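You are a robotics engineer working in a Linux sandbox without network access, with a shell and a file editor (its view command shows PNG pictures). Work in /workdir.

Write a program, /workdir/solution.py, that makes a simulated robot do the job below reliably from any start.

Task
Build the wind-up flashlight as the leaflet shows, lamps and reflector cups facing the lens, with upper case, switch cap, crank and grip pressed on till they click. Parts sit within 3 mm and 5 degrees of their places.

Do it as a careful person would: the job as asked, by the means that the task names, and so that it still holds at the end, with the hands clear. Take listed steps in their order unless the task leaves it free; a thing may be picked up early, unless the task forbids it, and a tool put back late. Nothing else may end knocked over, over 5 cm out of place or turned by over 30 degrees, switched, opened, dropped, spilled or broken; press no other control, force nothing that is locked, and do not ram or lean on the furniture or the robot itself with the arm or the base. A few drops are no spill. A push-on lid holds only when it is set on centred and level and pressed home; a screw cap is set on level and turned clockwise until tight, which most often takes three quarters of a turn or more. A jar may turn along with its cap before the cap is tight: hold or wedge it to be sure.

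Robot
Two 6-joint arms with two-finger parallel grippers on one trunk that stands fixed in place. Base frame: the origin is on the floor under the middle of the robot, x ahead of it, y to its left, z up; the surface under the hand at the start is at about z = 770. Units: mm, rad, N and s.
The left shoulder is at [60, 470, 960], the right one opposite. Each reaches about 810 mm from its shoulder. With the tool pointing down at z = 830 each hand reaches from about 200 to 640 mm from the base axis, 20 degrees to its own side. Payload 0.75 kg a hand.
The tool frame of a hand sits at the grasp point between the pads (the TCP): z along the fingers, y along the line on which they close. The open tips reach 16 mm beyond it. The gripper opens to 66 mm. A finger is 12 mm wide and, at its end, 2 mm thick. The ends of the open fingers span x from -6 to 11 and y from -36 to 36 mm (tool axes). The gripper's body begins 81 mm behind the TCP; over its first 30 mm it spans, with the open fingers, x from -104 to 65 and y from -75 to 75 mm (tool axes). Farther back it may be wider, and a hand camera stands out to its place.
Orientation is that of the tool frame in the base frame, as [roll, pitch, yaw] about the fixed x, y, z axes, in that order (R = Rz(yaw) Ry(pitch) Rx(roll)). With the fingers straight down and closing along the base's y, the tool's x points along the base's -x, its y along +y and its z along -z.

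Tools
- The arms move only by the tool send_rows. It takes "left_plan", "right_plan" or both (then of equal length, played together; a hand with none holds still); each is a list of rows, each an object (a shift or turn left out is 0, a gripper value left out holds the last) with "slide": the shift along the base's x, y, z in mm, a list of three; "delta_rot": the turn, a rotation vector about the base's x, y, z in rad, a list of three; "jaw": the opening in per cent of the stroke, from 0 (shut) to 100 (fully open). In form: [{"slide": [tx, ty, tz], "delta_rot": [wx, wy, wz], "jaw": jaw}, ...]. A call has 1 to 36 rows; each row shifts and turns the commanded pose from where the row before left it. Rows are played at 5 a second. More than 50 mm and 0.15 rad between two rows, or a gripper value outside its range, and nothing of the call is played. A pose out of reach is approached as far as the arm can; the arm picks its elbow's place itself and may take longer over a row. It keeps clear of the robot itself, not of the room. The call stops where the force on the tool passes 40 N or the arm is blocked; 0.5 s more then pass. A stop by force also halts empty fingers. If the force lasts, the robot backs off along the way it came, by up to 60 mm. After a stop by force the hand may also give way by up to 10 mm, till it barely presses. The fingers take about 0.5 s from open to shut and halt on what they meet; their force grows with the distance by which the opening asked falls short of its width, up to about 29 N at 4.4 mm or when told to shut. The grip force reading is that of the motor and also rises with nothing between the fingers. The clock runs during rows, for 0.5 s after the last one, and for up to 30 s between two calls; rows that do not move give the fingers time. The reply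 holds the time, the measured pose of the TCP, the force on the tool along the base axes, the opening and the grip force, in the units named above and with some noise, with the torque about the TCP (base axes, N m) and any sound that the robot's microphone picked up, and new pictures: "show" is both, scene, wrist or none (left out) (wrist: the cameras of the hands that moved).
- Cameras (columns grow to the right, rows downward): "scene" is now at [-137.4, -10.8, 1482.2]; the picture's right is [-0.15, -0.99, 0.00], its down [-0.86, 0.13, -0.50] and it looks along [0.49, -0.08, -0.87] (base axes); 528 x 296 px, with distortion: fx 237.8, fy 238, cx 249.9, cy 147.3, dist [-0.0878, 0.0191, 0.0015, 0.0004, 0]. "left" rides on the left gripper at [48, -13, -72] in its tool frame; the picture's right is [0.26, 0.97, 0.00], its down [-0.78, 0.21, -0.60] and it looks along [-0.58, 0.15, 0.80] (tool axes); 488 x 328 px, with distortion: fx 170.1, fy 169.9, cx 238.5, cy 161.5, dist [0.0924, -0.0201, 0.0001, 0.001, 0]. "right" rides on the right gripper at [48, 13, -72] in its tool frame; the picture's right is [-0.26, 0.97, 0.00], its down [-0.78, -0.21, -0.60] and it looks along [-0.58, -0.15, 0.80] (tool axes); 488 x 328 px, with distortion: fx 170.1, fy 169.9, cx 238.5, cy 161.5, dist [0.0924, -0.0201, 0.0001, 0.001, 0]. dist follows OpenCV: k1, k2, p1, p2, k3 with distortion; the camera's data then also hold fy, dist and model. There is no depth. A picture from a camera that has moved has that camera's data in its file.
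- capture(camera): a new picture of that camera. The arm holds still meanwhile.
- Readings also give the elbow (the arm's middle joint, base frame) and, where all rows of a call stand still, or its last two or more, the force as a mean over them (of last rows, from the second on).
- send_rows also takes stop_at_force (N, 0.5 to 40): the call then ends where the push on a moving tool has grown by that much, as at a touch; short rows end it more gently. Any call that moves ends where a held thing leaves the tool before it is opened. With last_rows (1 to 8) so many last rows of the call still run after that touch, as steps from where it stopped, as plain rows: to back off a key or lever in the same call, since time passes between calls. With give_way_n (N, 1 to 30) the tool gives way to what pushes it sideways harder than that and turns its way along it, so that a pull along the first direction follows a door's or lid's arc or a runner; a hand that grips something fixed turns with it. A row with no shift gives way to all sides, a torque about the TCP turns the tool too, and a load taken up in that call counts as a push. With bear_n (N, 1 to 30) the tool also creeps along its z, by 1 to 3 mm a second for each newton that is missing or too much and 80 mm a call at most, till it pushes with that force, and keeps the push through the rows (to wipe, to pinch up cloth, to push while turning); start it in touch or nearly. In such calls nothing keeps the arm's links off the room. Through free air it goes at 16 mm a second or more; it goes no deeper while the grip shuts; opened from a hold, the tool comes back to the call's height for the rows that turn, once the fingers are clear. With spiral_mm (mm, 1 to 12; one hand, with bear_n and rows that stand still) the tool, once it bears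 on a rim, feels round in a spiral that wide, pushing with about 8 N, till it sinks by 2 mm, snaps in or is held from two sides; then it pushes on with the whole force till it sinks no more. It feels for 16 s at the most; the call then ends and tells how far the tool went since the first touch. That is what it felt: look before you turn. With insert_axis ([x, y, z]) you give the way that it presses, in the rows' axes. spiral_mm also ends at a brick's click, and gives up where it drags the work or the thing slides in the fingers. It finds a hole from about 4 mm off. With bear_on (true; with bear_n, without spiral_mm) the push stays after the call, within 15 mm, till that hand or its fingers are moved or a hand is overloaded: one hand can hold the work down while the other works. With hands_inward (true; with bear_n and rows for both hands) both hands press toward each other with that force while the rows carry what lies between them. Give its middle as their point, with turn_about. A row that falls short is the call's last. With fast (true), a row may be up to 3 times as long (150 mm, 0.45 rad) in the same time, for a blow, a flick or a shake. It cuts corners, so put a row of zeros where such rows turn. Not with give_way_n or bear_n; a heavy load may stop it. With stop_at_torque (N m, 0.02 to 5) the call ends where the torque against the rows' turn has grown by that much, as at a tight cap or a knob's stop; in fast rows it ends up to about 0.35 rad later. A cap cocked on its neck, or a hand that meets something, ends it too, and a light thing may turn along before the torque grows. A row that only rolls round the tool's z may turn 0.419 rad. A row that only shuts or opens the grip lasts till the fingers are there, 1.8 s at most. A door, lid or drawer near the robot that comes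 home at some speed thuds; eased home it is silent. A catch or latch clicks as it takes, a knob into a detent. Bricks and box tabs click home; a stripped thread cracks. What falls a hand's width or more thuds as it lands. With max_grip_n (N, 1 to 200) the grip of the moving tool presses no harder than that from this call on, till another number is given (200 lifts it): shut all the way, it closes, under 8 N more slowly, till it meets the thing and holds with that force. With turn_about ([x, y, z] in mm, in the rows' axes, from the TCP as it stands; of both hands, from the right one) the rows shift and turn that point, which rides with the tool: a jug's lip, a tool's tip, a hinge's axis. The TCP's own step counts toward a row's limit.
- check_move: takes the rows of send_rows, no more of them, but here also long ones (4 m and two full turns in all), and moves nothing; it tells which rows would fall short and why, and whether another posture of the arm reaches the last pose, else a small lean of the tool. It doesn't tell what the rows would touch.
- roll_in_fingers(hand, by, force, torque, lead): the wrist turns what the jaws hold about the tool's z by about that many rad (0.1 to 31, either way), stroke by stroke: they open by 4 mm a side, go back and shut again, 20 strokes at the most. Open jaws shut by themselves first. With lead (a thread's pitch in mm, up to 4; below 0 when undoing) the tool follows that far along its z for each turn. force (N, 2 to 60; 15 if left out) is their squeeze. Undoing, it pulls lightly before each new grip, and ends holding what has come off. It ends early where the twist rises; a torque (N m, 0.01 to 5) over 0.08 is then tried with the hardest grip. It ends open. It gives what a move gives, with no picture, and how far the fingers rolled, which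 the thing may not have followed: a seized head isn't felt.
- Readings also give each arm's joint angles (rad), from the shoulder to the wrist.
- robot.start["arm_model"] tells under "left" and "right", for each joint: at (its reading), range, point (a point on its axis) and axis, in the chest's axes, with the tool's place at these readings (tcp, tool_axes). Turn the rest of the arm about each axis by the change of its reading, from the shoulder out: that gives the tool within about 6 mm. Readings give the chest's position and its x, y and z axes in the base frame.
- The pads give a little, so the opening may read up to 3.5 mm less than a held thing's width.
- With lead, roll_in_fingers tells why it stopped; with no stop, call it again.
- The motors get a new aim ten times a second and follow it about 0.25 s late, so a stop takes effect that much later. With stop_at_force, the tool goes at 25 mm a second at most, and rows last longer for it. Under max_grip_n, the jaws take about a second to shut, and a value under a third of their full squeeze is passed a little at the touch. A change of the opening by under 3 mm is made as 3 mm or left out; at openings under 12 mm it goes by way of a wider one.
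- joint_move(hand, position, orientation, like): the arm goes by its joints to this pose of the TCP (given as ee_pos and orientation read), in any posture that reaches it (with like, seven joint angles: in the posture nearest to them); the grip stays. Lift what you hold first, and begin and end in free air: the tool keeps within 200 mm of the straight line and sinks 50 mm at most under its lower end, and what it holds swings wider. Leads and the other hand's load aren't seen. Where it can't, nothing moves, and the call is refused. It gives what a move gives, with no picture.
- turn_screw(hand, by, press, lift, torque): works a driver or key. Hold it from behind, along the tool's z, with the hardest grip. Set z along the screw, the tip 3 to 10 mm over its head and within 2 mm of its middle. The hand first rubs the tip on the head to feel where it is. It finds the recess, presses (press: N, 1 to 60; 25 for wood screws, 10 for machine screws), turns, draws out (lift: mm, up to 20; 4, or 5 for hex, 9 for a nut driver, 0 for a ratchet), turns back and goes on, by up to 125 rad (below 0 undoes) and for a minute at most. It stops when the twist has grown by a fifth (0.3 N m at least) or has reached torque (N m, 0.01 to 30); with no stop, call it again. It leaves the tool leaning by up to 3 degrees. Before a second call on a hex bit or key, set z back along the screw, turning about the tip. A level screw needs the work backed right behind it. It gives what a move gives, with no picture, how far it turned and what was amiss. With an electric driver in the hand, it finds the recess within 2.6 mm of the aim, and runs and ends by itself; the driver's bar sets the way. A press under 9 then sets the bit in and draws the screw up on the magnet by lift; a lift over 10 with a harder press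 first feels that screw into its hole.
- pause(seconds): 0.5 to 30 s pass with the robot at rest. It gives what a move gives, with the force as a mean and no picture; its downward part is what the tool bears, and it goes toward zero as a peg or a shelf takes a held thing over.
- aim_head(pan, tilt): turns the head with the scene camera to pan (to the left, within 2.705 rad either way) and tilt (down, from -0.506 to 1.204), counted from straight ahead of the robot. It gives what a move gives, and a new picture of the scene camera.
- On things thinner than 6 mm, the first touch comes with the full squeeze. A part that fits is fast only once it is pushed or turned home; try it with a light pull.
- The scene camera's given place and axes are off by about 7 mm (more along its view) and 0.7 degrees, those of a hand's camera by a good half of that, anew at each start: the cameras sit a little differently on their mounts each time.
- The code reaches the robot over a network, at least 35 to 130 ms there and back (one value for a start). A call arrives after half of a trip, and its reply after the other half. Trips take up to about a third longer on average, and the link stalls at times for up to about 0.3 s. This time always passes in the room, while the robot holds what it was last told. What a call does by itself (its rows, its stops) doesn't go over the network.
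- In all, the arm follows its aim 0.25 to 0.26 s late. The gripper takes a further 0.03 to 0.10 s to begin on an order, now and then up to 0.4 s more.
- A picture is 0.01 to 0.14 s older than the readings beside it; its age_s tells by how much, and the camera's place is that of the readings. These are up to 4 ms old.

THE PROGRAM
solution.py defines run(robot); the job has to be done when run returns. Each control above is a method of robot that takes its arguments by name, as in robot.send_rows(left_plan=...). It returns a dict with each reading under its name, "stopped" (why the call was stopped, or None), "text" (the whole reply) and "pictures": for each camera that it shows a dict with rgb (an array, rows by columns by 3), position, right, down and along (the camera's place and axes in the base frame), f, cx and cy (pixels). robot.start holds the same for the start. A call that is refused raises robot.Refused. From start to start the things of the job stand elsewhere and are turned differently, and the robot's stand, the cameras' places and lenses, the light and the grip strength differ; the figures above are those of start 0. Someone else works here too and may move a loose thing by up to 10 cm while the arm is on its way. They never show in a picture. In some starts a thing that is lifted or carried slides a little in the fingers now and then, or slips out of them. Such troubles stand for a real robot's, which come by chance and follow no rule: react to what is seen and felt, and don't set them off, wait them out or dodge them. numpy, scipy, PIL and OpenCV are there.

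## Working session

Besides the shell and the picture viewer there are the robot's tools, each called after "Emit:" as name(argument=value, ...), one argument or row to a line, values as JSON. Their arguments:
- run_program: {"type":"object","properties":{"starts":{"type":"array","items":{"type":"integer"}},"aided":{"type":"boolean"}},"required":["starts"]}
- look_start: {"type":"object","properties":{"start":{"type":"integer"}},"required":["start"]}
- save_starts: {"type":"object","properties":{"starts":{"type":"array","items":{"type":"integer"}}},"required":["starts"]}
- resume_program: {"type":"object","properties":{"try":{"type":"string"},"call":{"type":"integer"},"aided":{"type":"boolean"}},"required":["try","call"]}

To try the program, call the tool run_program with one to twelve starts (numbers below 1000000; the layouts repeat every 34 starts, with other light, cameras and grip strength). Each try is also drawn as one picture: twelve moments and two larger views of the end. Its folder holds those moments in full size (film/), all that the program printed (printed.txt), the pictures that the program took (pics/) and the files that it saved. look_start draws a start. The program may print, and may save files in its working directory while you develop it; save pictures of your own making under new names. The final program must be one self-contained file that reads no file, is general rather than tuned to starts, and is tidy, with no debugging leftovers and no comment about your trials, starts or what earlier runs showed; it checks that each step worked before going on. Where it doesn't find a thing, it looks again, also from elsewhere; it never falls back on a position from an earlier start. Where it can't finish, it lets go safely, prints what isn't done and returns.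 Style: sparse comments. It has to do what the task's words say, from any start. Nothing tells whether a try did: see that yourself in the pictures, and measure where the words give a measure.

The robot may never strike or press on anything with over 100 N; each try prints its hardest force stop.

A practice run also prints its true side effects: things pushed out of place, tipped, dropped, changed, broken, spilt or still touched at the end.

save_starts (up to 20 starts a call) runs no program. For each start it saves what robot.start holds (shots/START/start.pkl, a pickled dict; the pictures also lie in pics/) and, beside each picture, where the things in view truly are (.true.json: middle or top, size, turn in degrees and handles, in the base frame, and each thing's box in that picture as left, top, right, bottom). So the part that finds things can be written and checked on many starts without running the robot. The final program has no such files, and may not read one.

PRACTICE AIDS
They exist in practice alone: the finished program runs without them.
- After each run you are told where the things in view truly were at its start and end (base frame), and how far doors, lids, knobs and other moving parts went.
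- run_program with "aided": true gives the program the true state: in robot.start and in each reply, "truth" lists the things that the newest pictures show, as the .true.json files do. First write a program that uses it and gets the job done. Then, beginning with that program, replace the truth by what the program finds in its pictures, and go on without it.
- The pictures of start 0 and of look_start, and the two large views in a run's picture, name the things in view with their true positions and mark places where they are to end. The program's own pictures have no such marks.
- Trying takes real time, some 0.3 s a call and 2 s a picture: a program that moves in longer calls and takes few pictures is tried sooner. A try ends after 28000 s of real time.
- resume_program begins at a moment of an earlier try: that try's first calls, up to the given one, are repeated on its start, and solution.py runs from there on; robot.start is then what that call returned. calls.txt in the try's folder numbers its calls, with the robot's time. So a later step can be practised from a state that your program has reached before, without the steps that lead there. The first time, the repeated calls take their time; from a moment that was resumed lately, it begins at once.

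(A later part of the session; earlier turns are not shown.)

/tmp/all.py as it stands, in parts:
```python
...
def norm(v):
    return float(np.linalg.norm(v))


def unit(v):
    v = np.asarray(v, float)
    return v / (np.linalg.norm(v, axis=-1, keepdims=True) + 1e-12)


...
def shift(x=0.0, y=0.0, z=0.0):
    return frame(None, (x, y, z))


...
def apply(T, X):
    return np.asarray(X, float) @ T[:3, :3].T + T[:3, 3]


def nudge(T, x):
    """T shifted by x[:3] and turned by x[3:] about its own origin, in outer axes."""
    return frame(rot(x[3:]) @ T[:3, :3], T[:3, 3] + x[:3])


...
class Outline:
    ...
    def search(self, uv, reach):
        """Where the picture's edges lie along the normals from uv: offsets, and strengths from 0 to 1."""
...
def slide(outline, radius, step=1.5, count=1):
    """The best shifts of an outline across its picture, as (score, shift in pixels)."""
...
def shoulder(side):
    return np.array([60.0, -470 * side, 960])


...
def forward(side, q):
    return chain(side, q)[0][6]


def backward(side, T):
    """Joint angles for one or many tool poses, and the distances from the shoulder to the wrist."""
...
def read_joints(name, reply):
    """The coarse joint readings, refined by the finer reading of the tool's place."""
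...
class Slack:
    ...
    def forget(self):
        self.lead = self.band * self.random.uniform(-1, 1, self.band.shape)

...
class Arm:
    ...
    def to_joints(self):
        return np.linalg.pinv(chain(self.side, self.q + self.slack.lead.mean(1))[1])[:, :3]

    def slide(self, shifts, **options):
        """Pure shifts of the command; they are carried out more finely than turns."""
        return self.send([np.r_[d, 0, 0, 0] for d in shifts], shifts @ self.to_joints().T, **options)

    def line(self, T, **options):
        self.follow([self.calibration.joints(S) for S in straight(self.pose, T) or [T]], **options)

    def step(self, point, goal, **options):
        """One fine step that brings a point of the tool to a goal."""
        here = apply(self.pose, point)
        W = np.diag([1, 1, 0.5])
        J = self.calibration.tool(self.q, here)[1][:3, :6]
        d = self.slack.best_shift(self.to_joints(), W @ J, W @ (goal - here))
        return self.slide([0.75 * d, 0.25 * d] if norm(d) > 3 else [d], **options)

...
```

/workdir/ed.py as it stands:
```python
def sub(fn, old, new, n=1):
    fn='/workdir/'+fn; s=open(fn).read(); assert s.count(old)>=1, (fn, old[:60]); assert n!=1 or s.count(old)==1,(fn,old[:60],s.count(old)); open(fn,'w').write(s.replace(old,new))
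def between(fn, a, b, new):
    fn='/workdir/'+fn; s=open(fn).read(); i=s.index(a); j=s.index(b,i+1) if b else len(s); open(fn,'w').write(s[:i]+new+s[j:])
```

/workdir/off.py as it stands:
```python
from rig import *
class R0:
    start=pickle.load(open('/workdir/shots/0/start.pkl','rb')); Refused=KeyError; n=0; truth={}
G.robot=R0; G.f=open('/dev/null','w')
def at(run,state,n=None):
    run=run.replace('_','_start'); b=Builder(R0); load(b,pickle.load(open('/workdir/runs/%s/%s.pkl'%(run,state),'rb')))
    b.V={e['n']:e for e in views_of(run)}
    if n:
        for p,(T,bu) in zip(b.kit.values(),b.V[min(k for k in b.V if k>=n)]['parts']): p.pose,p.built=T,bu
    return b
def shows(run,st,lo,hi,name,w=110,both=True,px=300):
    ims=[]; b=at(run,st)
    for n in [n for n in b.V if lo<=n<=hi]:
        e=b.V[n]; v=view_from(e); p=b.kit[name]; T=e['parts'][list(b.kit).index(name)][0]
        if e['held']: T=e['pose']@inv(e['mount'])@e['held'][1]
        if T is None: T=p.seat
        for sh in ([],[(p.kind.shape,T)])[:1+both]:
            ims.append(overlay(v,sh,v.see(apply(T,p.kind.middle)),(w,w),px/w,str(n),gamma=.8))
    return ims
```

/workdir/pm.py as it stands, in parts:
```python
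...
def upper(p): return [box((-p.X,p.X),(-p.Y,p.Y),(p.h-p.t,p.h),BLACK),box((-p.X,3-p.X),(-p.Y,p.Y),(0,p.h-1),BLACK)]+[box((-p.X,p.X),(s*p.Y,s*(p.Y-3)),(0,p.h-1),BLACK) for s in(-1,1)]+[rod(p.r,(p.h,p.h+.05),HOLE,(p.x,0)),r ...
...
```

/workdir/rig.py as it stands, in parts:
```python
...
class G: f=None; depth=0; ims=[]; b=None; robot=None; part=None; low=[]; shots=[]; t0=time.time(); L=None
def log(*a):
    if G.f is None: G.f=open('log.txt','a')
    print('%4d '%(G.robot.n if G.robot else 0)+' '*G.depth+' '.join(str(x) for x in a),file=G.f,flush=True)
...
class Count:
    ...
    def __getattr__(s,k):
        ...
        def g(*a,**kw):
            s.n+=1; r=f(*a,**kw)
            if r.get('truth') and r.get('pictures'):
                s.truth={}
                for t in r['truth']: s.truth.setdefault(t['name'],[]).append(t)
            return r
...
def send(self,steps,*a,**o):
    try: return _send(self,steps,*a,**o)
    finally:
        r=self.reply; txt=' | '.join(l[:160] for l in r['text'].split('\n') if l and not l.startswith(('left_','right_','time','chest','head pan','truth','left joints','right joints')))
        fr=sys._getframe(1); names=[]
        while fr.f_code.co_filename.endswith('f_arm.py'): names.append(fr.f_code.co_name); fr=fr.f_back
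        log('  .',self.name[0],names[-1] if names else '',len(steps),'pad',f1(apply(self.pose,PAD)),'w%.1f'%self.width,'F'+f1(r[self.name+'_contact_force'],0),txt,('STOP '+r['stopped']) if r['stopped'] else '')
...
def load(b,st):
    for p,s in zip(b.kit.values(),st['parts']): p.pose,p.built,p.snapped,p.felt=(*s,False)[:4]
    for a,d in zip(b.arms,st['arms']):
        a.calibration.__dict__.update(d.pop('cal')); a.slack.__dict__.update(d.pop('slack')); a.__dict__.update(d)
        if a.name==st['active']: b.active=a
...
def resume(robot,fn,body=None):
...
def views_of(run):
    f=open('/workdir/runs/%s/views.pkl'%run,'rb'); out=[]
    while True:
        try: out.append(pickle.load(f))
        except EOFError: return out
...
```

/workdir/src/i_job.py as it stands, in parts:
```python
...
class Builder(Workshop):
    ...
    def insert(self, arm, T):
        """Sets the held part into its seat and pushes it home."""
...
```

View /workdir/v/a.png

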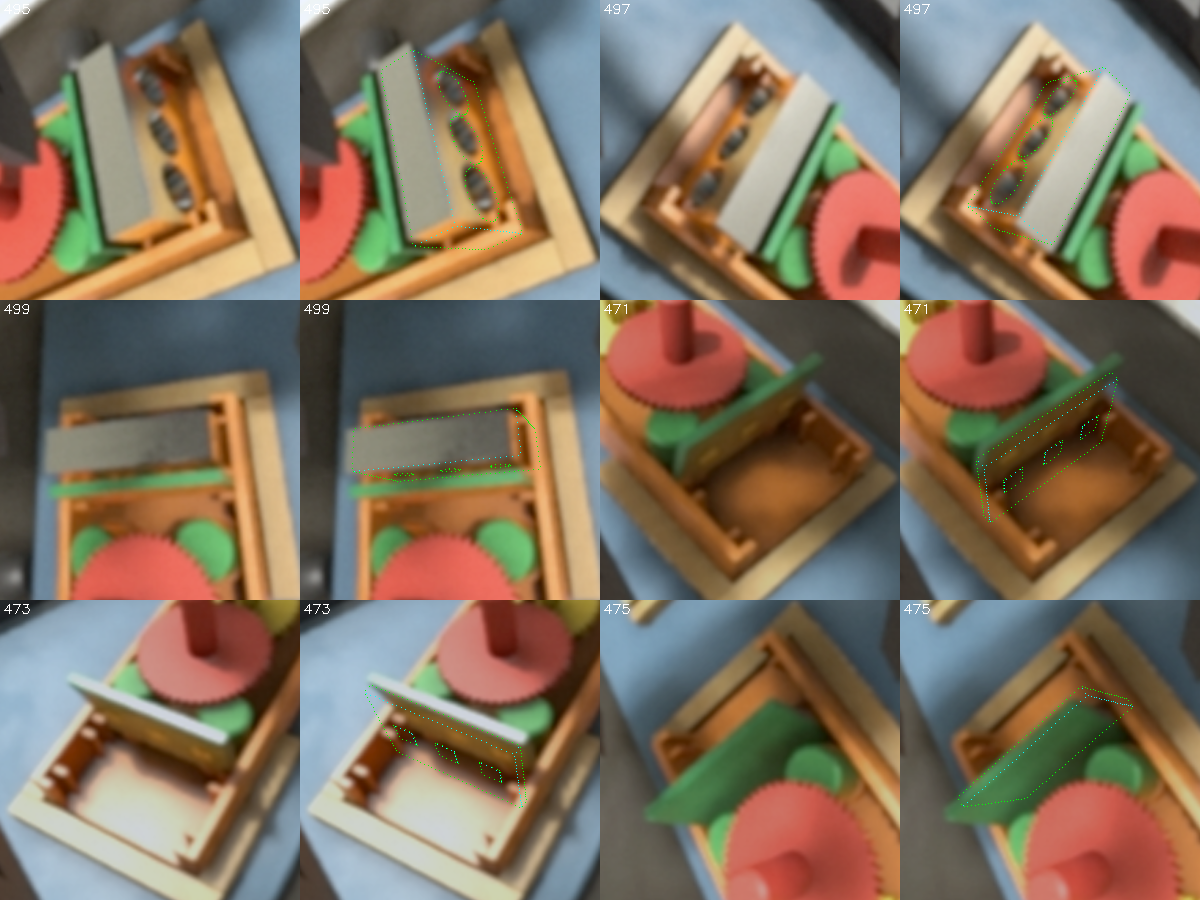

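```bash
cd /workdir; python - <<'E'
from ed import *
sub('rig.py',"""            s.n+=1; r=f(*a,**kw)
""","""            s.n+=1; r=f(*a,**kw)
            pickle.dump((s.n,k,kw,{x:y for x,y in r.items() if x not in('pictures','truth','text')},'out of reach' in r['text']),open('sends.pkl','ab'))
""")
E
cat > solution.py <<'E'
import sys; sys.path.insert(0,'/workdir'); import rig
from rig import *
def body(b):
    a=b.arms[1]; b.active=a; a.slack.forget()
    a.slide([EZ*10,EZ*10,EZ*10,EZ*5])
    rnd=np.random.default_rng(0); out=[]
    home=a.pose
    out_dir=unit((apply(home,PAD)-apply(a.calibration.room,shoulder(1)))*[1,1,0])
    for back in 0,8,25:
        T=shift(*-back*out_dir)@home
        a.line(shift(z=14)@T); a.line(T)
        c=apply(T,PAD)
        for k in range(10):
            goal=c+rnd.normal(size=3)*[1.5,1.5,3]
            for j in range(4):
                q0=a.q.copy(); lead=a.slack.lead.mean(1); sd=a.slack.lead.std(1); J=a.to_joints()
                a.step(PAD,goal)
                out.append((rig.G.robot.n,q0,lead,sd,J,a.q.copy(),goal,apply(a.pose,PAD),a.slack.band.mean(1)))
    pickle.dump(out,open('exp.pkl','wb'))
    b.active=None
def run(robot): rig.resume(robot,'/workdir/runs/035_start63/s8.pkl',body)
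E
```

```text
(no output)
```

Emit:
resume_program(
  try="035_start63",
  call=479,
)

```text
start 63: the program ran to its end; ended at 1071 s after 127 calls; force stops 0; side effects: wt lens is still touched; picture: runs/036_start63/film.png
truly, at the start (base frame, mm): dynamo middle [603.0, 191.0, 791.0], turned 179.0 degrees; storage cell middle [421.0, 243.0, 789.0], turned -86.0 degrees; storage cell middle [564.0, 237.0, 789.0], turned -7.0 degrees; small gear middle [571.0, 365.0, 779.0], turned -108.0 degrees; middle gear middle [454.0, 353.0, 785.0], turned 39.0 degrees; drive gear middle [490.0, 278.0, 792.0], turned 58.0 degrees; lamp board middle [570.0, -65.0, 794.0], turned -90.0 degrees; triple reflector middle [420.0, -67.0, 794.0], turned -3.0 degrees; front lens middle [570.0, -125.0, 794.0], turned -90.0 degrees; upper case middle [439.0, 118.0, 792.0], turned 78.0 degrees; switch cap middle [450.0, -16.0, 783.0], turned -143.0 degrees; winding crank middle [502.0, -125.0, 786.0], turned -125.0 degrees; crank grip middle [538.0, -195.0, 786.0], turned -7.0 degrees; assembly board middle [510.0, 70.0, 779.0], turned -90.0 degrees; lower case middle [570.0, 70.0, 796.0], turned -90.0 degrees; new white battery middle [412.0, 480.0, 798.0], turned 147.0 degrees
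truly, at the end (base frame, mm): dynamo middle [570.0, 121.0, 795.0], turned 178.0 degrees; storage cell middle [585.0, 35.0, 793.0], turned 99.0 degrees; storage cell middle [554.0, 36.0, 793.0], turned -86.0 degrees; small gear middle [570.0, 101.0, 805.0], turned 122.0 degrees; middle gear middle [570.0, 78.0, 808.0], turned -69.0 degrees; drive gear middle [569.0, 52.0, 818.0], turned -80.0 degrees; lamp board middle [569.0, 19.0, 798.0], turned -90.0 degrees; triple reflector middle [569.0, 9.0, 798.0], turned -90.0 degrees; front lens middle [550.0, -28.0, 836.0], turned -91.0 degrees; upper case middle [439.0, 118.0, 792.0], turned 78.0 degrees; switch cap middle [450.0, -16.0, 783.0], turned -143.0 degrees; winding crank middle [502.0, -125.0, 786.0], turned -125.0 degrees; crank grip middle [539.0, -195.0, 786.0], turned -27.0 degrees; assembly board middle [510.0, 70.0, 779.0], turned -90.0 degrees; lower case middle [570.0, 70.0, 796.0], turned -90.0 degrees; flat battery box middle [708.0, -135.0, 791.0], turned -81.0 degrees
 calls 577 real 842 cpu 2
```

```bash
cd /workdir; cat > t47.py <<'E'
from off import *
np.set_printoptions(precision=1,suppress=True,linewidth=200)
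def sends(run):
    f=open('runs/%s/sends.pkl'%run,'rb'); out={}
    while True:
        try: e=pickle.load(f); out[e[0]]=e
        except EOFError: return out
if __name__=='__main__':
    S=sends('036_start63'); X=pickle.load(open('runs/036_start63/exp.pkl','rb'))
    for n,q0,lead,sd,J,q1,goal,p,band in X[:28]:
        d=np.sum([r['slide'] for r in S[n][2]['right_plan']],0)
        print(n,'far %.0f'%backward(1,forward(1,q0))[1],'d',d,'ord',(J@d*1e3)[[1,2,4]],'mov',((q1-q0)*1e3)[[1,2,4]],'lead',lead[1:3]*1e3,'miss',p-goal,'oor' if S[n][4] else '')
    for k in range(3):
        m=np.array([x[7]-x[6] for x in X[40*k:40*k+40]]).reshape(10,4,3); print(np.sqrt((m**2).mean(0)).ravel(), X[40*k+39][8]*1e3, backward(1,forward(1,X[40*k+20][1]))[1])
E
python t47.py
```

```text
454 far 595 d [ 0.2 -0.3  0.4] ord [-1.4  1.4 -0.3] mov [ 0.9 10.5 -4. ] lead [13.3 10.3] miss [ 0.8 -0.7 -3.2] 
455 far 595 d [1.  3.5 5.4] ord [ 23.  -63.9  35.4] mov [ 25.2 -61.   33. ] lead [12.  10.2] miss [-0.6  1.5  0.4] 
456 far 598 d [-1.   0.3  4.9] ord [-7.5 -1.4  8.4] mov [ 0.2 -4.4  8.4] lead [18.2 -9.6] miss [-1.  -0.1  1.1] 
457 far 598 d [ 3.  -2.9  5. ] ord [-8.5  0.3  3.1] mov [ 0.5 -4.2  5.8] lead [10.3 -9.5] miss [-0.9 -0.7  1.5] 
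458 far 598 d [-0.2 -1.6  1.3] ord [-15.7  26.9 -10.1] mov [-0.5  6.  -2.2] lead [ 1.8 -8.9] miss [-0.2 -0.3  0.6] 
459 far 598 d [ 0.4 -0.3 -1.7] ord [ 1.3  3.2 -4.2] mov [-0.  -0.  -0.1] lead [-13.5  10.6] miss [0.2 0.1 0.6] 
460 far 598 d [-1.6  1.4 -2.8] ord [ 3.2  2.9 -3.2] mov [-0.9  6.1 -6.3] lead [-11.8  10.6] miss [ 0.1  0.1 -0.7] 
461 far 598 d [-0.6  0.5  1.6] ord [-1.3 -2.8  4.1] mov [-0.5  4.3 -0.7] lead [-8.3 10.5] miss [ 0.5 -0.4 -1.9] 
462 far 598 d [ 4.8 -3.6 -5.3] ord [  4.5   8.9 -16.7] mov [ 0.9 -2.9 -3.1] lead [-9.3  7.5] miss [0.9 0.9 2. ] 
463 far 598 d [-4.   3.3 -4.6] ord [ 4.8  5.8 -4.3] mov [ -1.1  15.8 -16.9] lead [-4.5 10.6] miss [-1.5 -0.6 -1.6] 
464 far 597 d [ 4.2 -2.   5.4] ord [  4.4 -26.6  14.6] mov [  1.1 -13.7  10.2] lead [ 0.1 10.5] miss [-0.2  1.3  1.8] 
465 far 598 d [-3.7  1.3  0.8] ord [-14.   25.3  -6.2] mov [-1.   8.2  1.7] lead [ 4.5 -9.8] miss [ 0.6 -0.5 -0.7] 
466 far 597 d [-1.9  3.8 -4.2] ord [ 21.3 -28.4   9.4] mov [  1.  -12.3   7. ] lead [-9.3  8.8] miss [ 0.5 -0.5  0.6] 
467 far 598 d [-0.1 -0.9 -2.3] ord [ -6.   19.6 -11.8] mov [ 0.1  0.3 -1.6] lead [11.7 -8.6] miss [ 0.3 -0.4  0.6] 
468 far 598 d [ 1.8 -1.4 -0.8] ord [ 0.7  1.5 -3.8] mov [ -0.9   3.5 -11.3] lead [5.5 9.1] miss [-0.9  0.6  0.6] 
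469 far 598 d [-1.4  1.9  2.7] ord [  3.6 -16.4  12.7] mov [  4.2 -14.5  13.8] lead [5.8 9. ] miss [-0.4  0.7  2.4] 
470 far 598 d [ 1.1 -2.  -8.2] ord [ -4.4  35.9 -28.4] mov [ -1.8  27.2 -25.5] lead [ 9.2 -7.1] miss [ 0.9 -0.2 -0.7] 
471 far 597 d [-2.2  2.2 -4.9] ord [ 8.3 -0.1 -4. ] mov [ 2.5 -0.1 -5.4] lead [4.5 8.9] miss [ 0.6  0.6 -1.7] 
472 far 597 d [-0.   2.3  4. ] ord [ 12.7 -39.   23.2] mov [ 12.1 -21.1  17.8] lead [12.6  8.5] miss [-0.1 -1.1 -3.1] 
473 far 598 d [ 3.5 -2.4  4.2] ord [ -1.2 -11.7   6.9] mov [ 13.6 -38.5  16.1] lead [15.3 -9. ] miss [-0.7  1.6  0.3] 
474 far 600 d [-2.6  1.2 14.8] ord [-19.2 -10.9  27.9] mov [ 0.6 -8.9 25.3] lead [13.6 -9. ] miss [ 0.1  0.4 -1.7] 
475 far 600 d [-0.5  0.3  2.4] ord [-1.6 -4.6  5.7] mov [ 0.8 -9.5  8.1] lead [-5.2 -9.1] miss [0.2 0.5 0.7] 
476 far 601 d [-0.3  0.4 -2.2] ord [ 1.8  3.6 -4.2] mov [ 0.1 -1.1  1.3] lead [-6.4 -9. ] miss [-1.8 -1.4  1. ] 
477 far 601 d [ 3.3 -5.   1.2] ord [-26.4  48.4 -23.7] mov [ -5.3  27.1 -16.2] lead [-4.3 -5.2] miss [ 1.1 -0.5 -4.6] 
478 far 600 d [ 2.8 -0.2 -0.2] ord [ 17.  -33.4  11.7] mov [  2.2 -25.5   7.9] lead [-19.8   9.5] miss [-1.   0.7  2.1] 
479 far 601 d [-1.5 -0.4  2.7] ord [-17.4  25.8  -6.3] mov [-1.5  0.1  4.4] lead [-2.6 -8.9] miss [-0.3  0.4  2.8] 
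480 far 601 d [-1.   0.6 -2.5] ord [-1.3 10.9 -7.1] mov [ -2.2  22.6 -11.4] lead [-19.1  10. ] miss [ 0.7 -1.  -3.5] 
481 far 600 d [ 2.3  0.  -1. ] ord [ 16.8 -30.1   9.7] mov [  2.2 -12.5   2.5] lead [-19.1  10. ] miss [-0.4  0.1 -0.4] 
[0.7 0.7 1.6 0.8 0.6 1.3 0.9 0.9 2.4 0.6 0.7 2.3] [ 3.  20.2  8.9  3.   3.2  3.3] 599.9025253712717
[1.  1.1 3.5 1.2 1.  4.  0.9 1.  2.5 0.8 0.9 3.3] [ 3.5 21.8 11.7  3.6  4.   4.5] 591.7174315485381
[0.9 0.9 1.7 0.8 0.7 1.3 0.6 0.5 1.7 0.6 0.6 0.6] [ 3.4 21.3  9.9  3.1  3.7  3.2] 575.8003918030138
```

```bash
cd /workdir; cat > t48.py <<'E'
from t47 import *
from scipy.optimize import least_squares
S=sends('036_start63'); ns=sorted(S)
Q=np.array([read_joints('right',S[n][3]) for n in ns])
def cmds(x):
    T=nudge(forward(1,Q[0]),x); out=[T]
    for n in ns[1:]:
        for r in S[n][2]['right_plan']: T=nudge(T,np.r_[r['slide'],r['delta_rot']])
        out.append(T)
    return np.array(out)
def res(x):
    q,far=backward(1,cmds(x*[1,1,1,.01,.01,.01])); return ((q-Q)[85:,[0,2,3,4,5]]*100).ravel().tolist()+((q-Q)[85:,1]*30).tolist()
x=least_squares(res,np.zeros(6)).x; print(x)
C=cmds(x*[1,1,1,.01,.01,.01]); qc,far=backward(1,C); fa=backward(1,np.array([forward(1,q) for q in Q]))[1]
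for k in list(range(2,34))+list(range(48,70)):
    d=np.sum([r['slide'] for r in S[ns[k]][2]['right_plan']],0)
    print(ns[k],len(S[ns[k]][2]['right_plan']),'|d|%.1f'%norm(d),'far %.2f (%+.2f) act %.2f (%+.2f) res %+.2f'%(far[k],far[k]-far[k-1],fa[k],fa[k]-fa[k-1],far[k]-fa[k]),'qc-q',(qc[k]-Q[k])*1e3,'dt %.1f'%(S[ns[k]][3]['time']-S[ns[k-1]][3]['time']))
E
python t48.py
```

```text
[ 2.5  2.5 20.   2.3 -1.9  0.1]
453 3 |d|50.3 far 595.38 (-2.78) act 595.44 (-3.49) res -0.06 qc-q [ 2.5 13.2  1.1 -3.8 -0.1  4.4] dt 1.2
454 1 |d|0.5 far 595.30 (-0.08) act 594.85 (-0.59) res +0.46 qc-q [ 1.9 11.  -8.1 -1.9  3.7 -0.2] dt 0.9
455 2 |d|6.5 far 599.15 (+3.85) act 598.08 (+3.23) res +1.08 qc-q [  4.2  15.  -23.1   3.8  11.2  -6.1] dt 0.9
456 2 |d|5.0 far 599.29 (+0.14) act 598.28 (+0.21) res +1.00 qc-q [  3.6   8.1 -21.8   3.6  11.9  -7.3] dt 1.0
457 2 |d|6.5 far 599.35 (+0.06) act 598.48 (+0.20) res +0.86 qc-q [ -3.2  -0.1 -18.9   2.6   9.9  -7.9] dt 1.0
458 1 |d|2.1 far 598.13 (-1.22) act 598.20 (-0.28) res -0.07 qc-q [ -4.1 -15.1   1.5   0.9   2.2  -2.8] dt 0.7
459 1 |d|1.8 far 597.96 (-0.17) act 598.20 (+0.00) res -0.24 qc-q [ -3.9 -13.9   4.9  -0.1  -2.1  -0.8] dt 0.8
460 2 |d|3.5 far 597.82 (-0.15) act 597.91 (-0.29) res -0.09 qc-q [-0.1 -9.9  1.9 -2.7  1.   0.1] dt 1.0
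461 1 |d|1.8 far 597.97 (+0.15) act 597.70 (-0.21) res +0.27 qc-q [  1.1 -10.5  -5.4  -1.9   6.   -2.1] dt 0.8
462 2 |d|8.0 far 597.53 (-0.43) act 597.84 (+0.14) res -0.31 qc-q [-2.4 -6.8  6.3 -2.3 -7.6 -0.5] dt 0.9
463 2 |d|6.9 far 597.26 (-0.27) act 597.05 (-0.79) res +0.21 qc-q [ 2.  -0.7 -4.1 -2.   5.3 -2.2] dt 1.0
464 2 |d|7.1 far 598.76 (+1.50) act 597.74 (+0.69) res +1.02 qc-q [ -2.    4.7 -21.3   2.8  11.6  -7.7] dt 0.9
465 2 |d|4.0 far 597.56 (-1.20) act 597.33 (-0.41) res +0.24 qc-q [ 2.9 -8.1 -4.7 -1.5  4.  -0.6] dt 1.1
466 2 |d|5.9 far 599.05 (+1.48) act 597.94 (+0.61) res +1.10 qc-q [  2.3  13.5 -23.5  -1.4   7.6   0.4] dt 1.0
467 1 |d|2.5 far 598.11 (-0.94) act 597.93 (-0.02) res +0.18 qc-q [ 1.4  7.2 -3.7 -3.5 -2.9  2.9] dt 0.7
468 1 |d|2.4 far 598.04 (-0.07) act 597.76 (-0.17) res +0.28 qc-q [-1.7  8.7 -5.7 -2.6  4.5  0.6] dt 0.8
469 2 |d|3.6 far 598.89 (+0.85) act 598.45 (+0.70) res +0.43 qc-q [ 1.6  9.  -9.3 -0.4  4.1 -4. ] dt 1.0
470 2 |d|8.5 far 597.28 (-1.61) act 597.11 (-1.34) res +0.16 qc-q [-2.1  7.7 -3.2 -1.   2.3 -0.1] dt 1.0
471 2 |d|5.8 far 597.29 (+0.02) act 597.11 (+0.00) res +0.18 qc-q [ 3.3 13.6 -3.5 -1.4  3.9 -0.5] dt 0.9
472 2 |d|4.6 far 599.38 (+2.08) act 598.16 (+1.05) res +1.22 qc-q [  2.   16.6 -26.3   4.6  11.3  -8.7] dt 1.0
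473 2 |d|6.0 far 599.99 (+0.61) act 599.90 (+1.74) res +0.08 qc-q [-1.5  3.1 -2.   1.1  3.1 -1.3] dt 1.0
474 2 |d|15.0 far 600.73 (+0.74) act 600.27 (+0.37) res +0.46 qc-q [  3.9 -21.9   6.6  -0.2   1.2   1.5] dt 0.9
475 1 |d|2.4 far 600.94 (+0.21) act 600.66 (+0.38) res +0.28 qc-q [  4.9 -26.6  16.1  -1.4  -3.2   5.1] dt 0.8
476 1 |d|2.2 far 600.79 (-0.15) act 600.70 (+0.04) res +0.09 qc-q [  1.6 -23.   17.2  -2.3  -7.1   7.9] dt 0.8
477 2 |d|6.1 far 598.96 (-1.83) act 599.58 (-1.12) res -0.62 qc-q [ -3.2 -31.9  13.9  -1.5  -4.    2.9] dt 0.9
478 1 |d|2.8 far 600.46 (+1.50) act 600.64 (+1.06) res -0.18 qc-q [ -3.  -21.8  15.6  -0.8  -4.4   1.8] dt 0.8
479 2 |d|3.1 far 599.50 (-0.96) act 600.63 (-0.01) res -1.14 qc-q [ -1.5 -30.8  27.2  -1.7  -9.1   4.9] dt 1.0
480 1 |d|2.7 far 599.04 (-0.45) act 599.70 (-0.94) res -0.65 qc-q [  0.5 -29.6  14.8  -4.3  -4.4   6.8] dt 0.7
481 1 |d|2.5 far 600.38 (+1.34) act 600.23 (+0.53) res +0.16 qc-q [ -2.4 -19.    5.4  -1.5  -0.8   0.8] dt 0.8
482 2 |d|8.1 far 598.42 (-1.97) act 599.38 (-0.85) res -0.96 qc-q [  3.2 -36.1  21.   -4.4  -0.3   6.2] dt 1.0
483 1 |d|1.8 far 597.17 (-1.24) act 597.73 (-1.65) res -0.56 qc-q [  4.3 -30.6  11.1  -4.4  -1.4   5.3] dt 0.8
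484 2 |d|9.3 far 597.80 (+0.63) act 597.22 (-0.51) res +0.58 qc-q [  4.3  -8.6 -11.6  -2.9   5.1  -2. ] dt 1.0
499 1 |d|0.9 far 591.55 (-0.17) act 591.16 (-0.78) res +0.39 qc-q [-3.5 -7.8 -5.9  4.6  5.5 -3.2] dt 0.8
500 2 |d|6.2 far 594.10 (+2.55) act 592.26 (+1.09) res +1.84 qc-q [ -3.4   3.3 -29.9   8.   15.6  -8.8] dt 1.0
501 2 |d|4.2 far 593.89 (-0.20) act 593.83 (+1.58) res +0.06 qc-q [ 3.7 -1.3 -1.  -2.3 -0.6  4.6] dt 1.0
502 2 |d|4.2 far 591.60 (-2.30) act 592.11 (-1.73) res -0.51 qc-q [  3.9 -12.4   7.9  -6.7  -2.3  10.2] dt 0.9
503 1 |d|2.7 far 593.04 (+1.45) act 592.21 (+0.10) res +0.83 qc-q [  0.4  -2.5 -13.2  -2.6   5.9  -0.9] dt 0.8
504 2 |d|8.3 far 593.41 (+0.37) act 593.31 (+1.10) res +0.10 qc-q [ 4.9  7.6 -1.7 -6.4 -3.5 10.4] dt 1.0
505 2 |d|7.3 far 593.48 (+0.07) act 593.64 (+0.33) res -0.16 qc-q [ 3.9 -6.6  2.7 -3.5  4.1  3.8] dt 0.9
506 2 |d|6.7 far 591.85 (-1.63) act 591.55 (-2.09) res +0.30 qc-q [ -2.6 -22.3  -4.7  -2.4   4.4   0.1] dt 1.0
507 2 |d|4.6 far 594.61 (+2.76) act 594.55 (+3.00) res +0.07 qc-q [-0.4  4.8 -1.1 -1.4  0.6  2.7] dt 1.0
508 2 |d|7.9 far 589.33 (-5.28) act 590.73 (-3.82) res -1.40 qc-q [ -2.4 -33.8  20.3  -6.3  -6.7   9.2] dt 1.0
509 2 |d|6.8 far 592.27 (+2.94) act 590.74 (+0.01) res +1.53 qc-q [  4.3 -17.4 -23.4  -1.5  11.9  -0. ] dt 0.9
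510 1 |d|2.3 far 593.79 (+1.52) act 592.32 (+1.58) res +1.47 qc-q [  3.7  -7.8 -23.7   2.1  10.5  -2.4] dt 0.8
511 1 |d|2.3 far 592.30 (-1.49) act 592.27 (-0.05) res +0.03 qc-q [  0.8 -19.7  -0.4  -1.5   2.1   1.7] dt 1.0
512 2 |d|14.2 far 593.58 (+1.28) act 592.65 (+0.38) res +0.93 qc-q [  0.4  11.  -15.   -2.3   2.9   1.7] dt 0.9
513 2 |d|5.8 far 591.07 (-2.51) act 592.39 (-0.26) res -1.32 qc-q [ 4.8 -9.9 20.2 -7.4 -6.  11.9] dt 1.0
514 2 |d|5.0 far 589.95 (-1.13) act 591.07 (-1.32) res -1.12 qc-q [ -3.5 -19.5  16.5  -5.2  -5.4   8.6] dt 1.0
515 2 |d|3.4 far 591.72 (+1.77) act 591.72 (+0.65) res -0.00 qc-q [-2.5 -2.4  0.  -2.4 -1.3  3.4] dt 0.9
516 2 |d|6.0 far 592.35 (+0.63) act 591.75 (+0.03) res +0.60 qc-q [ 5.   7.8 -9.4 -4.9  3.9  7.7] dt 1.0
517 1 |d|1.3 far 592.98 (+0.63) act 592.06 (+0.31) res +0.92 qc-q [  4.3  12.5 -14.6  -4.2   5.    5.5] dt 0.9
518 1 |d|2.6 far 593.58 (+0.60) act 592.73 (+0.67) res +0.85 qc-q [  1.4  11.1 -13.8  -1.1   5.2   1. ] dt 0.7
519 1 |d|1.1 far 593.83 (+0.25) act 593.45 (+0.72) res +0.38 qc-q [ 1.2 10.  -6.3 -0.2  2.7  3.7] dt 0.8
520 2 |d|7.2 far 591.43 (-2.40) act 592.12 (-1.33) res -0.69 qc-q [ -3.4 -17.   10.6  -1.1  -6.8   3.5] dt 1.0
```

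```bash
cd /workdir; cat > solution.py <<'E'
import sys; sys.path.insert(0,'/workdir'); import rig
from rig import *
def body(b):
    a=b.arms[1]; b.active=a; a.slack.forget()
    a.slide([EZ*10,EZ*10,EZ*10,EZ*5])
    def radial():
        T=forward(1,a.q); return unit(T[:3,3]-HAND*T[:3,2]-shoulder(1))
    def do(rows,tag):
        q=a.q; a.send([np.r_[r,0,0,0][:6] for r in rows]); return (a.q-q)*1e3
    f=lambda v:' '.join('%.0f'%x for x in v)
    do([-radial()*3]*4,''); do([radial()*2]*2,'')
    print('far',backward(1,forward(1,a.q))[1])
    print('plain',f([do([radial()*0.2],'')[2] for k in range(16)]))
    do([-radial()*3]*2,''); do([radial()*1.5]*2,'')
    print('zeros',f(np.ravel([[do([radial()*0.4],'')[2],do([np.zeros(3)]*8,'')[2]] for k in range(8)])))
    do([-radial()*3]*2,''); do([radial()*1.5]*2,'')
    print('tiny',f(np.ravel([[do([radial()*0.4],'')[2],do([EZ*0.02,-EZ*0.02]*4,'')[2]] for k in range(8)])))
    do([-radial()*3]*2,''); do([radial()*1.5]*2,'')
    side=unit(np.cross(EZ,radial()))
    print('wiggle',f(np.ravel([[do([radial()*0.4],'')[2],do([side*0.8,-side*0.8]*4,'')[2]] for k in range(8)])))
    do([side*3]*2,'')
    print('side',f([do([side*0.3],'')[0]*10 for k in range(16)]))
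    z=forward(1,a.q)[:3,2]; do([np.r_[0,0,0,z*0.03]],'')
    print('roll',f([do([np.r_[0,0,0,z*0.002]],'')[5] for k in range(16)]))
    print('roll+wiggle',f([do([np.r_[side*.8,z*0.002],-side*.8],'')[5] for k in range(16)]))
    b.active=None
def run(robot): rig.resume(robot,'/workdir/runs/035_start63/s8.pkl',body)
E
```

```text
(no output)
```

Emit:
resume_program(
  try="035_start63",
  call=479,
)

```text
start 63: the program ran to its end; ended at 1089 s after 123 calls; force stops 0; side effects: wt lens is still touched; picture: runs/037_start63/film.png
truly, at the start (base frame, mm): dynamo middle [603.0, 191.0, 791.0], turned 179.0 degrees; storage cell middle [421.0, 243.0, 789.0], turned -86.0 degrees; storage cell middle [564.0, 237.0, 789.0], turned -7.0 degrees; small gear middle [571.0, 365.0, 779.0], turned -108.0 degrees; middle gear middle [454.0, 353.0, 785.0], turned 39.0 degrees; drive gear middle [490.0, 278.0, 792.0], turned 58.0 degrees; lamp board middle [570.0, -65.0, 794.0], turned -90.0 degrees; triple reflector middle [420.0, -67.0, 794.0], turned -3.0 degrees; front lens middle [570.0, -125.0, 794.0], turned -90.0 degrees; upper case middle [439.0, 118.0, 792.0], turned 78.0 degrees; switch cap middle [450.0, -16.0, 783.0], turned -143.0 degrees; winding crank middle [502.0, -125.0, 786.0], turned -125.0 degrees; crank grip middle [538.0, -195.0, 786.0], turned -7.0 degrees; assembly board middle [510.0, 70.0, 779.0], turned -90.0 degrees; lower case middle [570.0, 70.0, 796.0], turned -90.0 degrees; new white battery middle [412.0, 480.0, 798.0], turned 147.0 degrees
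truly, at the end (base frame, mm): dynamo middle [570.0, 121.0, 795.0], turned 178.0 degrees; storage cell middle [585.0, 35.0, 793.0], turned 99.0 degrees; storage cell middle [554.0, 36.0, 793.0], turned -86.0 degrees; small gear middle [570.0, 101.0, 805.0], turned 122.0 degrees; middle gear middle [570.0, 78.0, 808.0], turned -69.0 degrees; drive gear middle [569.0, 52.0, 818.0], turned -80.0 degrees; lamp board middle [569.0, 19.0, 798.0], turned -90.0 degrees; triple reflector middle [569.0, 9.0, 798.0], turned -90.0 degrees; front lens middle [560.0, -4.0, 845.0], turned -95.0 degrees; upper case middle [439.0, 118.0, 792.0], turned 78.0 degrees; winding crank middle [502.0, -125.0, 786.0], turned -125.0 degrees; lower case middle [570.0, 70.0, 796.0], turned -90.0 degrees; assembly board middle [510.0, 70.0, 779.0], turned -90.0 degrees; flat battery box middle [708.0, -135.0, 791.0], turned -81.0 degrees; new white battery middle [412.0, 480.0, 798.0], turned 147.0 degrees; new white battery middle [412.0, 525.0, 798.0], turned 147.0 degrees
far 588.2968786871721
plain -2 -0 -7 -1 -10 -1 -1 -0 -17 -0 -0 -2 -0 -1 -0 -1
zeros -4 -1 -1 -2 -12 -3 -0 -1 -1 -5 -5 -7 0 -2 -0 -1
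tiny -15 -1 -2 -0 -6 -2 -0 -2 -1 -1 -4 -2 -15 -0 -8 -2
wiggle -6 -9 0 0 -4 -0 1 -0 -0 1 -0 -15 -1 -14 0 5
side 0 0 0 0 2 2 1 1 0 -0 30 1 2 9 0 2
roll 16 0 -0 0 -0 0 7 0 0 -0 8 -0 0 7 2 0
roll+wiggle 5 2 0 4 0 -0 3 0 4 1 0 0 4 -0 14 -0
 calls 573 real 158 cpu 2
```

```bash
cd /workdir; cat > t49.py <<'E'
from off import *
import re,glob,collections
np.set_printoptions(precision=1,suppress=True,linewidth=200)
rows=collections.defaultdict(lambda:collections.defaultdict(list))
for d in sorted(glob.glob('runs/%s_start*'%sys.argv[1])):
    V={e['n']:(e['arm'],e['shot'][1]) for e in views_of(d[5:])}
    far=None; seq=[]; last=None
    def flush():
        if far is None or len(seq)<2: return
        P=np.array(seq); k=int(np.clip((far-500)//15,-1,6))*15+500
        if last=='rise': rows[k]['rise_drop'].append(max(0,-np.diff(P[:,2]).min()))
        if last=='lower': rows[k]['lower_jump'].append(-np.diff(P[:,2]).min()); rows[k]['lower_xy'].append(np.sqrt(P[:,:2].var(0).sum()))
        if last=='settle': rows[k]['settle_n'].append(len(P)); rows[k]['settle_z'].append(np.abs(P[1:,2]-P[-1,2]).max())
    for l in open(d+'/log.txt'):
        m=re.match(r'\s*(\d+) +\. (\w) (\w*) \d+ pad (\S+)',l)
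        if not m: continue
        n=int(m[1])
        if m[3]!=last: flush(); seq=[]; last=m[3]
        if n in V: far=backward(1,forward(1,V[n][1]))[1]
        seq.append([float(x) for x in m[4].split(',')])
for k in sorted(rows): print(k,' '.join('%s n%d %s'%(a,len(v),np.percentile(v,[50,90])) for a,v in sorted(rows[k].items())))
E
python t49.py 035; cat t20.py
```

```text
485 lower_jump n78 [2.8 3.4] lower_xy n78 [0.6 1.1] rise_drop n77 [0. 0.] settle_n n73 [3. 4.] settle_z n73 [0.1 1.6]
500 lower_jump n15 [2.7 3.4] lower_xy n15 [0.4 0.9] rise_drop n14 [0. 0.] settle_n n11 [3. 6.] settle_z n11 [0.1 1.7]
515 lower_jump n21 [2.9 3.4] lower_xy n21 [0.5 0.9] rise_drop n21 [0.  0.8] settle_n n19 [3.  6.2] settle_z n19 [0.2 2.1]
530 lower_jump n25 [3.1 4.3] lower_xy n25 [0.7 1.5] rise_drop n25 [0. 0.] settle_n n24 [3. 5.] settle_z n24 [0.6 2.3]
545 lower_jump n22 [2.4 3.6] lower_xy n22 [0.5 1. ] rise_drop n23 [0. 1.] settle_n n23 [4. 6.] settle_z n23 [1.2 2.4]
560 lower_jump n60 [2.9 4.3] lower_xy n60 [0.6 0.9] rise_drop n58 [0.  0.5] settle_n n63 [4. 7.] settle_z n63 [1.5 3.5]
575 lower_jump n40 [3.3 4.9] lower_xy n40 [0.6 1.3] rise_drop n29 [0.  3.5] settle_n n35 [5. 8.] settle_z n35 [2.1 4. ]
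590 lower_jump n4 [5.6 8.7] lower_xy n4 [1.4 2.2] rise_drop n4 [ 6.  12.4] settle_n n8 [4. 9.] settle_z n8 [ 7.5 13.7]
from dev import *
class FakeArm:
    def __init__(s,side,B): s.side=side; s.calibration=Calibration(side); s.calibration.room=inv(B); s.name='LR'[side>0]
def rough_pose(L,n,k):
    c,t=true_part(L,n)
    if c is None: return None
    yaw=(t['yaw']+90)*DEG; tilt=t['tilt']
    if tilt>160: up=k.ups[-1] if k is CRANK else -EZ
    elif tilt>70: up=k.ups[1]
    else: up=k.ups[0]
    R=rot(EZ*yaw)@align(up,EZ)
    if 10<tilt<70: R=rot(np.cross(EZ,mat_edge(c)[1])*tilt*DEG)@R
    return set_down(k,R,c)
if __name__=='__main__':
  for L in sys.argv[1].split(',') if sys.argv[1]!='all' else range(34):
    B=case_of(int(L)); arms=[FakeArm(-1,B),FakeArm(1,B)]; K=kit(); P=list(K.values())[1:]; out=[]; t0=time.time()
    for p in P: p.pose=rough_pose(L,p.name,p.kind)
    for p in P:
        if p.pose is None or len(sys.argv)>2 and p.name not in sys.argv[2]: p.pose=p.seat; continue
        ter=Terrain([(BENCH,I4)]+[(o.kind.shape,o.pose) for o in P if o is not p and o.pose is not None]); txt=[]
        for leg in range(4):
            m=plan(arms,p,seats(p),ter)
            if m is None: txt.append('FAIL'); break
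            a,g,T0,T1,last=m; G=p.kind.grasps[g]; l0,l1=(angle((T@G)[:3,2],-EZ)/DEG for T in(T0,T1))
            txt.append('%s%.0f/%.0f'%(arms[a].name,l0,l1)+('w%.0f'%p.kind.widths[g] if len(set(p.kind.widths))>1 else '')+('^' if last and T1[2,3]-p.seat[2,3]>1 and T1[2,2]>0 else '')); p.pose=T1
            if last: break
        p.pose=p.seat; out.append(p.name.replace(' ','')[:4]+':'+'>'.join(txt))
    crank,grip=K['crank'],K['grip']; ter=Terrain([(BENCH,I4)]+[(o.kind.shape,o.pose) for o in P[:-1]])
    for a0 in -.5,.5:
        crank.pose=crank.seat@turn(EZ*a0)@turn(EY*-9*DEG); grip.pose=grip.seat; ter=Terrain([(BENCH,I4)]+[(o.kind.shape,o.pose) for o in P[:-1]])
        level = frame(rot(EZ * heading(crank.pose)), crank.seat[:3, 3]); path = [level @ turn(EZ * a) for a in np.linspace(0, -a0, 4)]
        motions = np.array(path + [path[-1] @ turn(-3 * DEG * EY)]) @ inv(crank.pose)
        try: k,g,T=plan_stroke(arms,grip,motions,ter); out.append('%s%.0f'%(arms[k].name,angle((T@GRIP.grasps[g])[:3,2],-EZ)/DEG))
        except Trouble: out.append('NOSTROKE')
    print(L,' '.join(out),'%.0fs'%(time.time()-t0),flush=True)
```

```bash
cd /workdir; cat > t50.py <<'E'
import re,glob,sys,collections
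out=collections.defaultdict(list)
for d in sorted(glob.glob('runs/%s_start*'%sys.argv[1])):
    part=None; cur=None; st=d.split('start')[1]
    for l in open(d+'/log.txt'):
        if '==== BUILD' in l: part=re.search(r'BUILD (.*) robot',l)[1]
        if '> engage' in l: cur=[st+':']; out[part].append(cur)
        if cur is None: continue
        m=re.search(r'< lower (\S+) F',l)
        if m: cur.append('%.1f'%float(m[1]))
        m=re.search(r'first touch: \[(.*?)\]',l)
        if m: v=[float(x) for x in m[1].split(',')]; cur.append('S(%.0f,%.0f,%.0f)'%(-v[1],v[0],v[2]))
        elif '. ' in l and ' feel_round ' in l and 'pad' in l: cur.append('S?')
        if '< push' in l: cur.append('P'+l.split('< push ')[1][0])
        if '! engage' in l or '! insert' in l: cur.append('!'); cur=None
        elif '> let_go' in l: cur=None
for p,v in out.items(): print(p.upper(),' | '.join(' '.join(c) for c in v))
E
python t50.py 035
```

```text
DYNAMO 34: 0.7 | 41: -0.1 | 43: 0.3 | 46: 0.1 | 49: -0.1 | 55: 4.0 S(5,-4,-3) 1.3 | 58: 0.3 | 63: 0.3 | 64: -0.1 | 66: 0.1
FIRST CELL 34: -0.1 | 41: 0.3 | 43: -0.3 | 46: 0.3 | 49: 0.3 | 55: 0.2 | 58: 0.2 | 63: 0.4 | 64: -0.4 | 66: 3.6 S(-4,-4,-5)
SECOND CELL 34: 0.3 | 43: 3.2 S(-1,0,-4) | 46: 0.3 | 49: 1.3 | 55: 0.1 | 58: -0.1 | 63: 0.2 | 64: -0.5 | 66: 2.8 -0.1
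SMALL GEAR 34: 1.1 | 43: 0.8 | 46: 0.2 | 49: 0.1 | 55: 9.1 S(-2,-1,-8) | 58: 0.7 | 63: 0.0 | 64: 0.3 | 66: 0.3
MIDDLE GEAR 34: -0.3 | 43: -0.2 | 46: 0.4 | 49: -0.5 | 55: 0.4 | 58: 9.1 S(-2,-1,-8) | 63: -0.8 | 64: -0.7 | 66: 9.3 S(3,-1,-8)
DRIVE GEAR 34: -0.0 | 43: 9.2 S(-0,-2,-8) | 46: 7.8 S(3,-1,-8) | 49: 0.3 | 55: 9.0 S(1,-1,-8) | 58: -0.5 | 63: -0.1 | 64: 8.9 S(-1,0,-8) | 66: -0.1
LAMP BOARD 34: 0.6 | 43: 0.4 | 46: -0.3 | 49: 0.3 | 49: 9.2 | 55: 15.7 S(-8,3,-11) 4.6 | 58: -0.1 | 63: 7.0 | 64: 1.2 | 66: 13.9 S(-0,1,-14)
REFLECTOR 34: 9.8 9.7 | 43: 15.2 S(-2,1,-13) 2.3 | 46: 16.4 S(-1,-2,-16) | 49: 7.3 7.4 | 58: 1.4 | 63: 8.2 | 64: 15.5 S(1,-1,-13) 2.3 | 66: 16.7 S(3,-2,-16)
LENS 34: 10.4 S(2,-1,-1) 9.9 | 46: 8.1 | 49: 8.2 | 58: 14.1 S(0,0,-12) | 63: 6.3 | 64: 14.4 S(-0,0,-8) | 66: 5.6
UPPER CASE 34: 9.2 9.2 PF | 34: 2.3 PT | 46: 1.5 PT | 49: 8.8 8.8 PF | 58: 1.0 PT | 64: 1.1 PT | 66: 10.7 S(-3,2,-1) 9.8 PF
SWITCH CAP 34: 1.3 PT | 46: 1.2 PT | 49: 1.2 PT | 58: 1.4 PT | 64: 1.7 PT | 66: 1.6 PT
CRANK 34: 9.3 S(-1,-1,-8) PT | 46: 0.6 PT | 49: 1.5 PT | 58: 0.3 PT | 64: 1.0 PT | 66: 3.2 3.4 PT
GRIP 34: 0.2 | 46: 1.5 PT | 49: -1.3 PF | 58: 0.7 PT | 64: 0.4 PT | 66: 7.4 S(-1,-2,-6) PT
```

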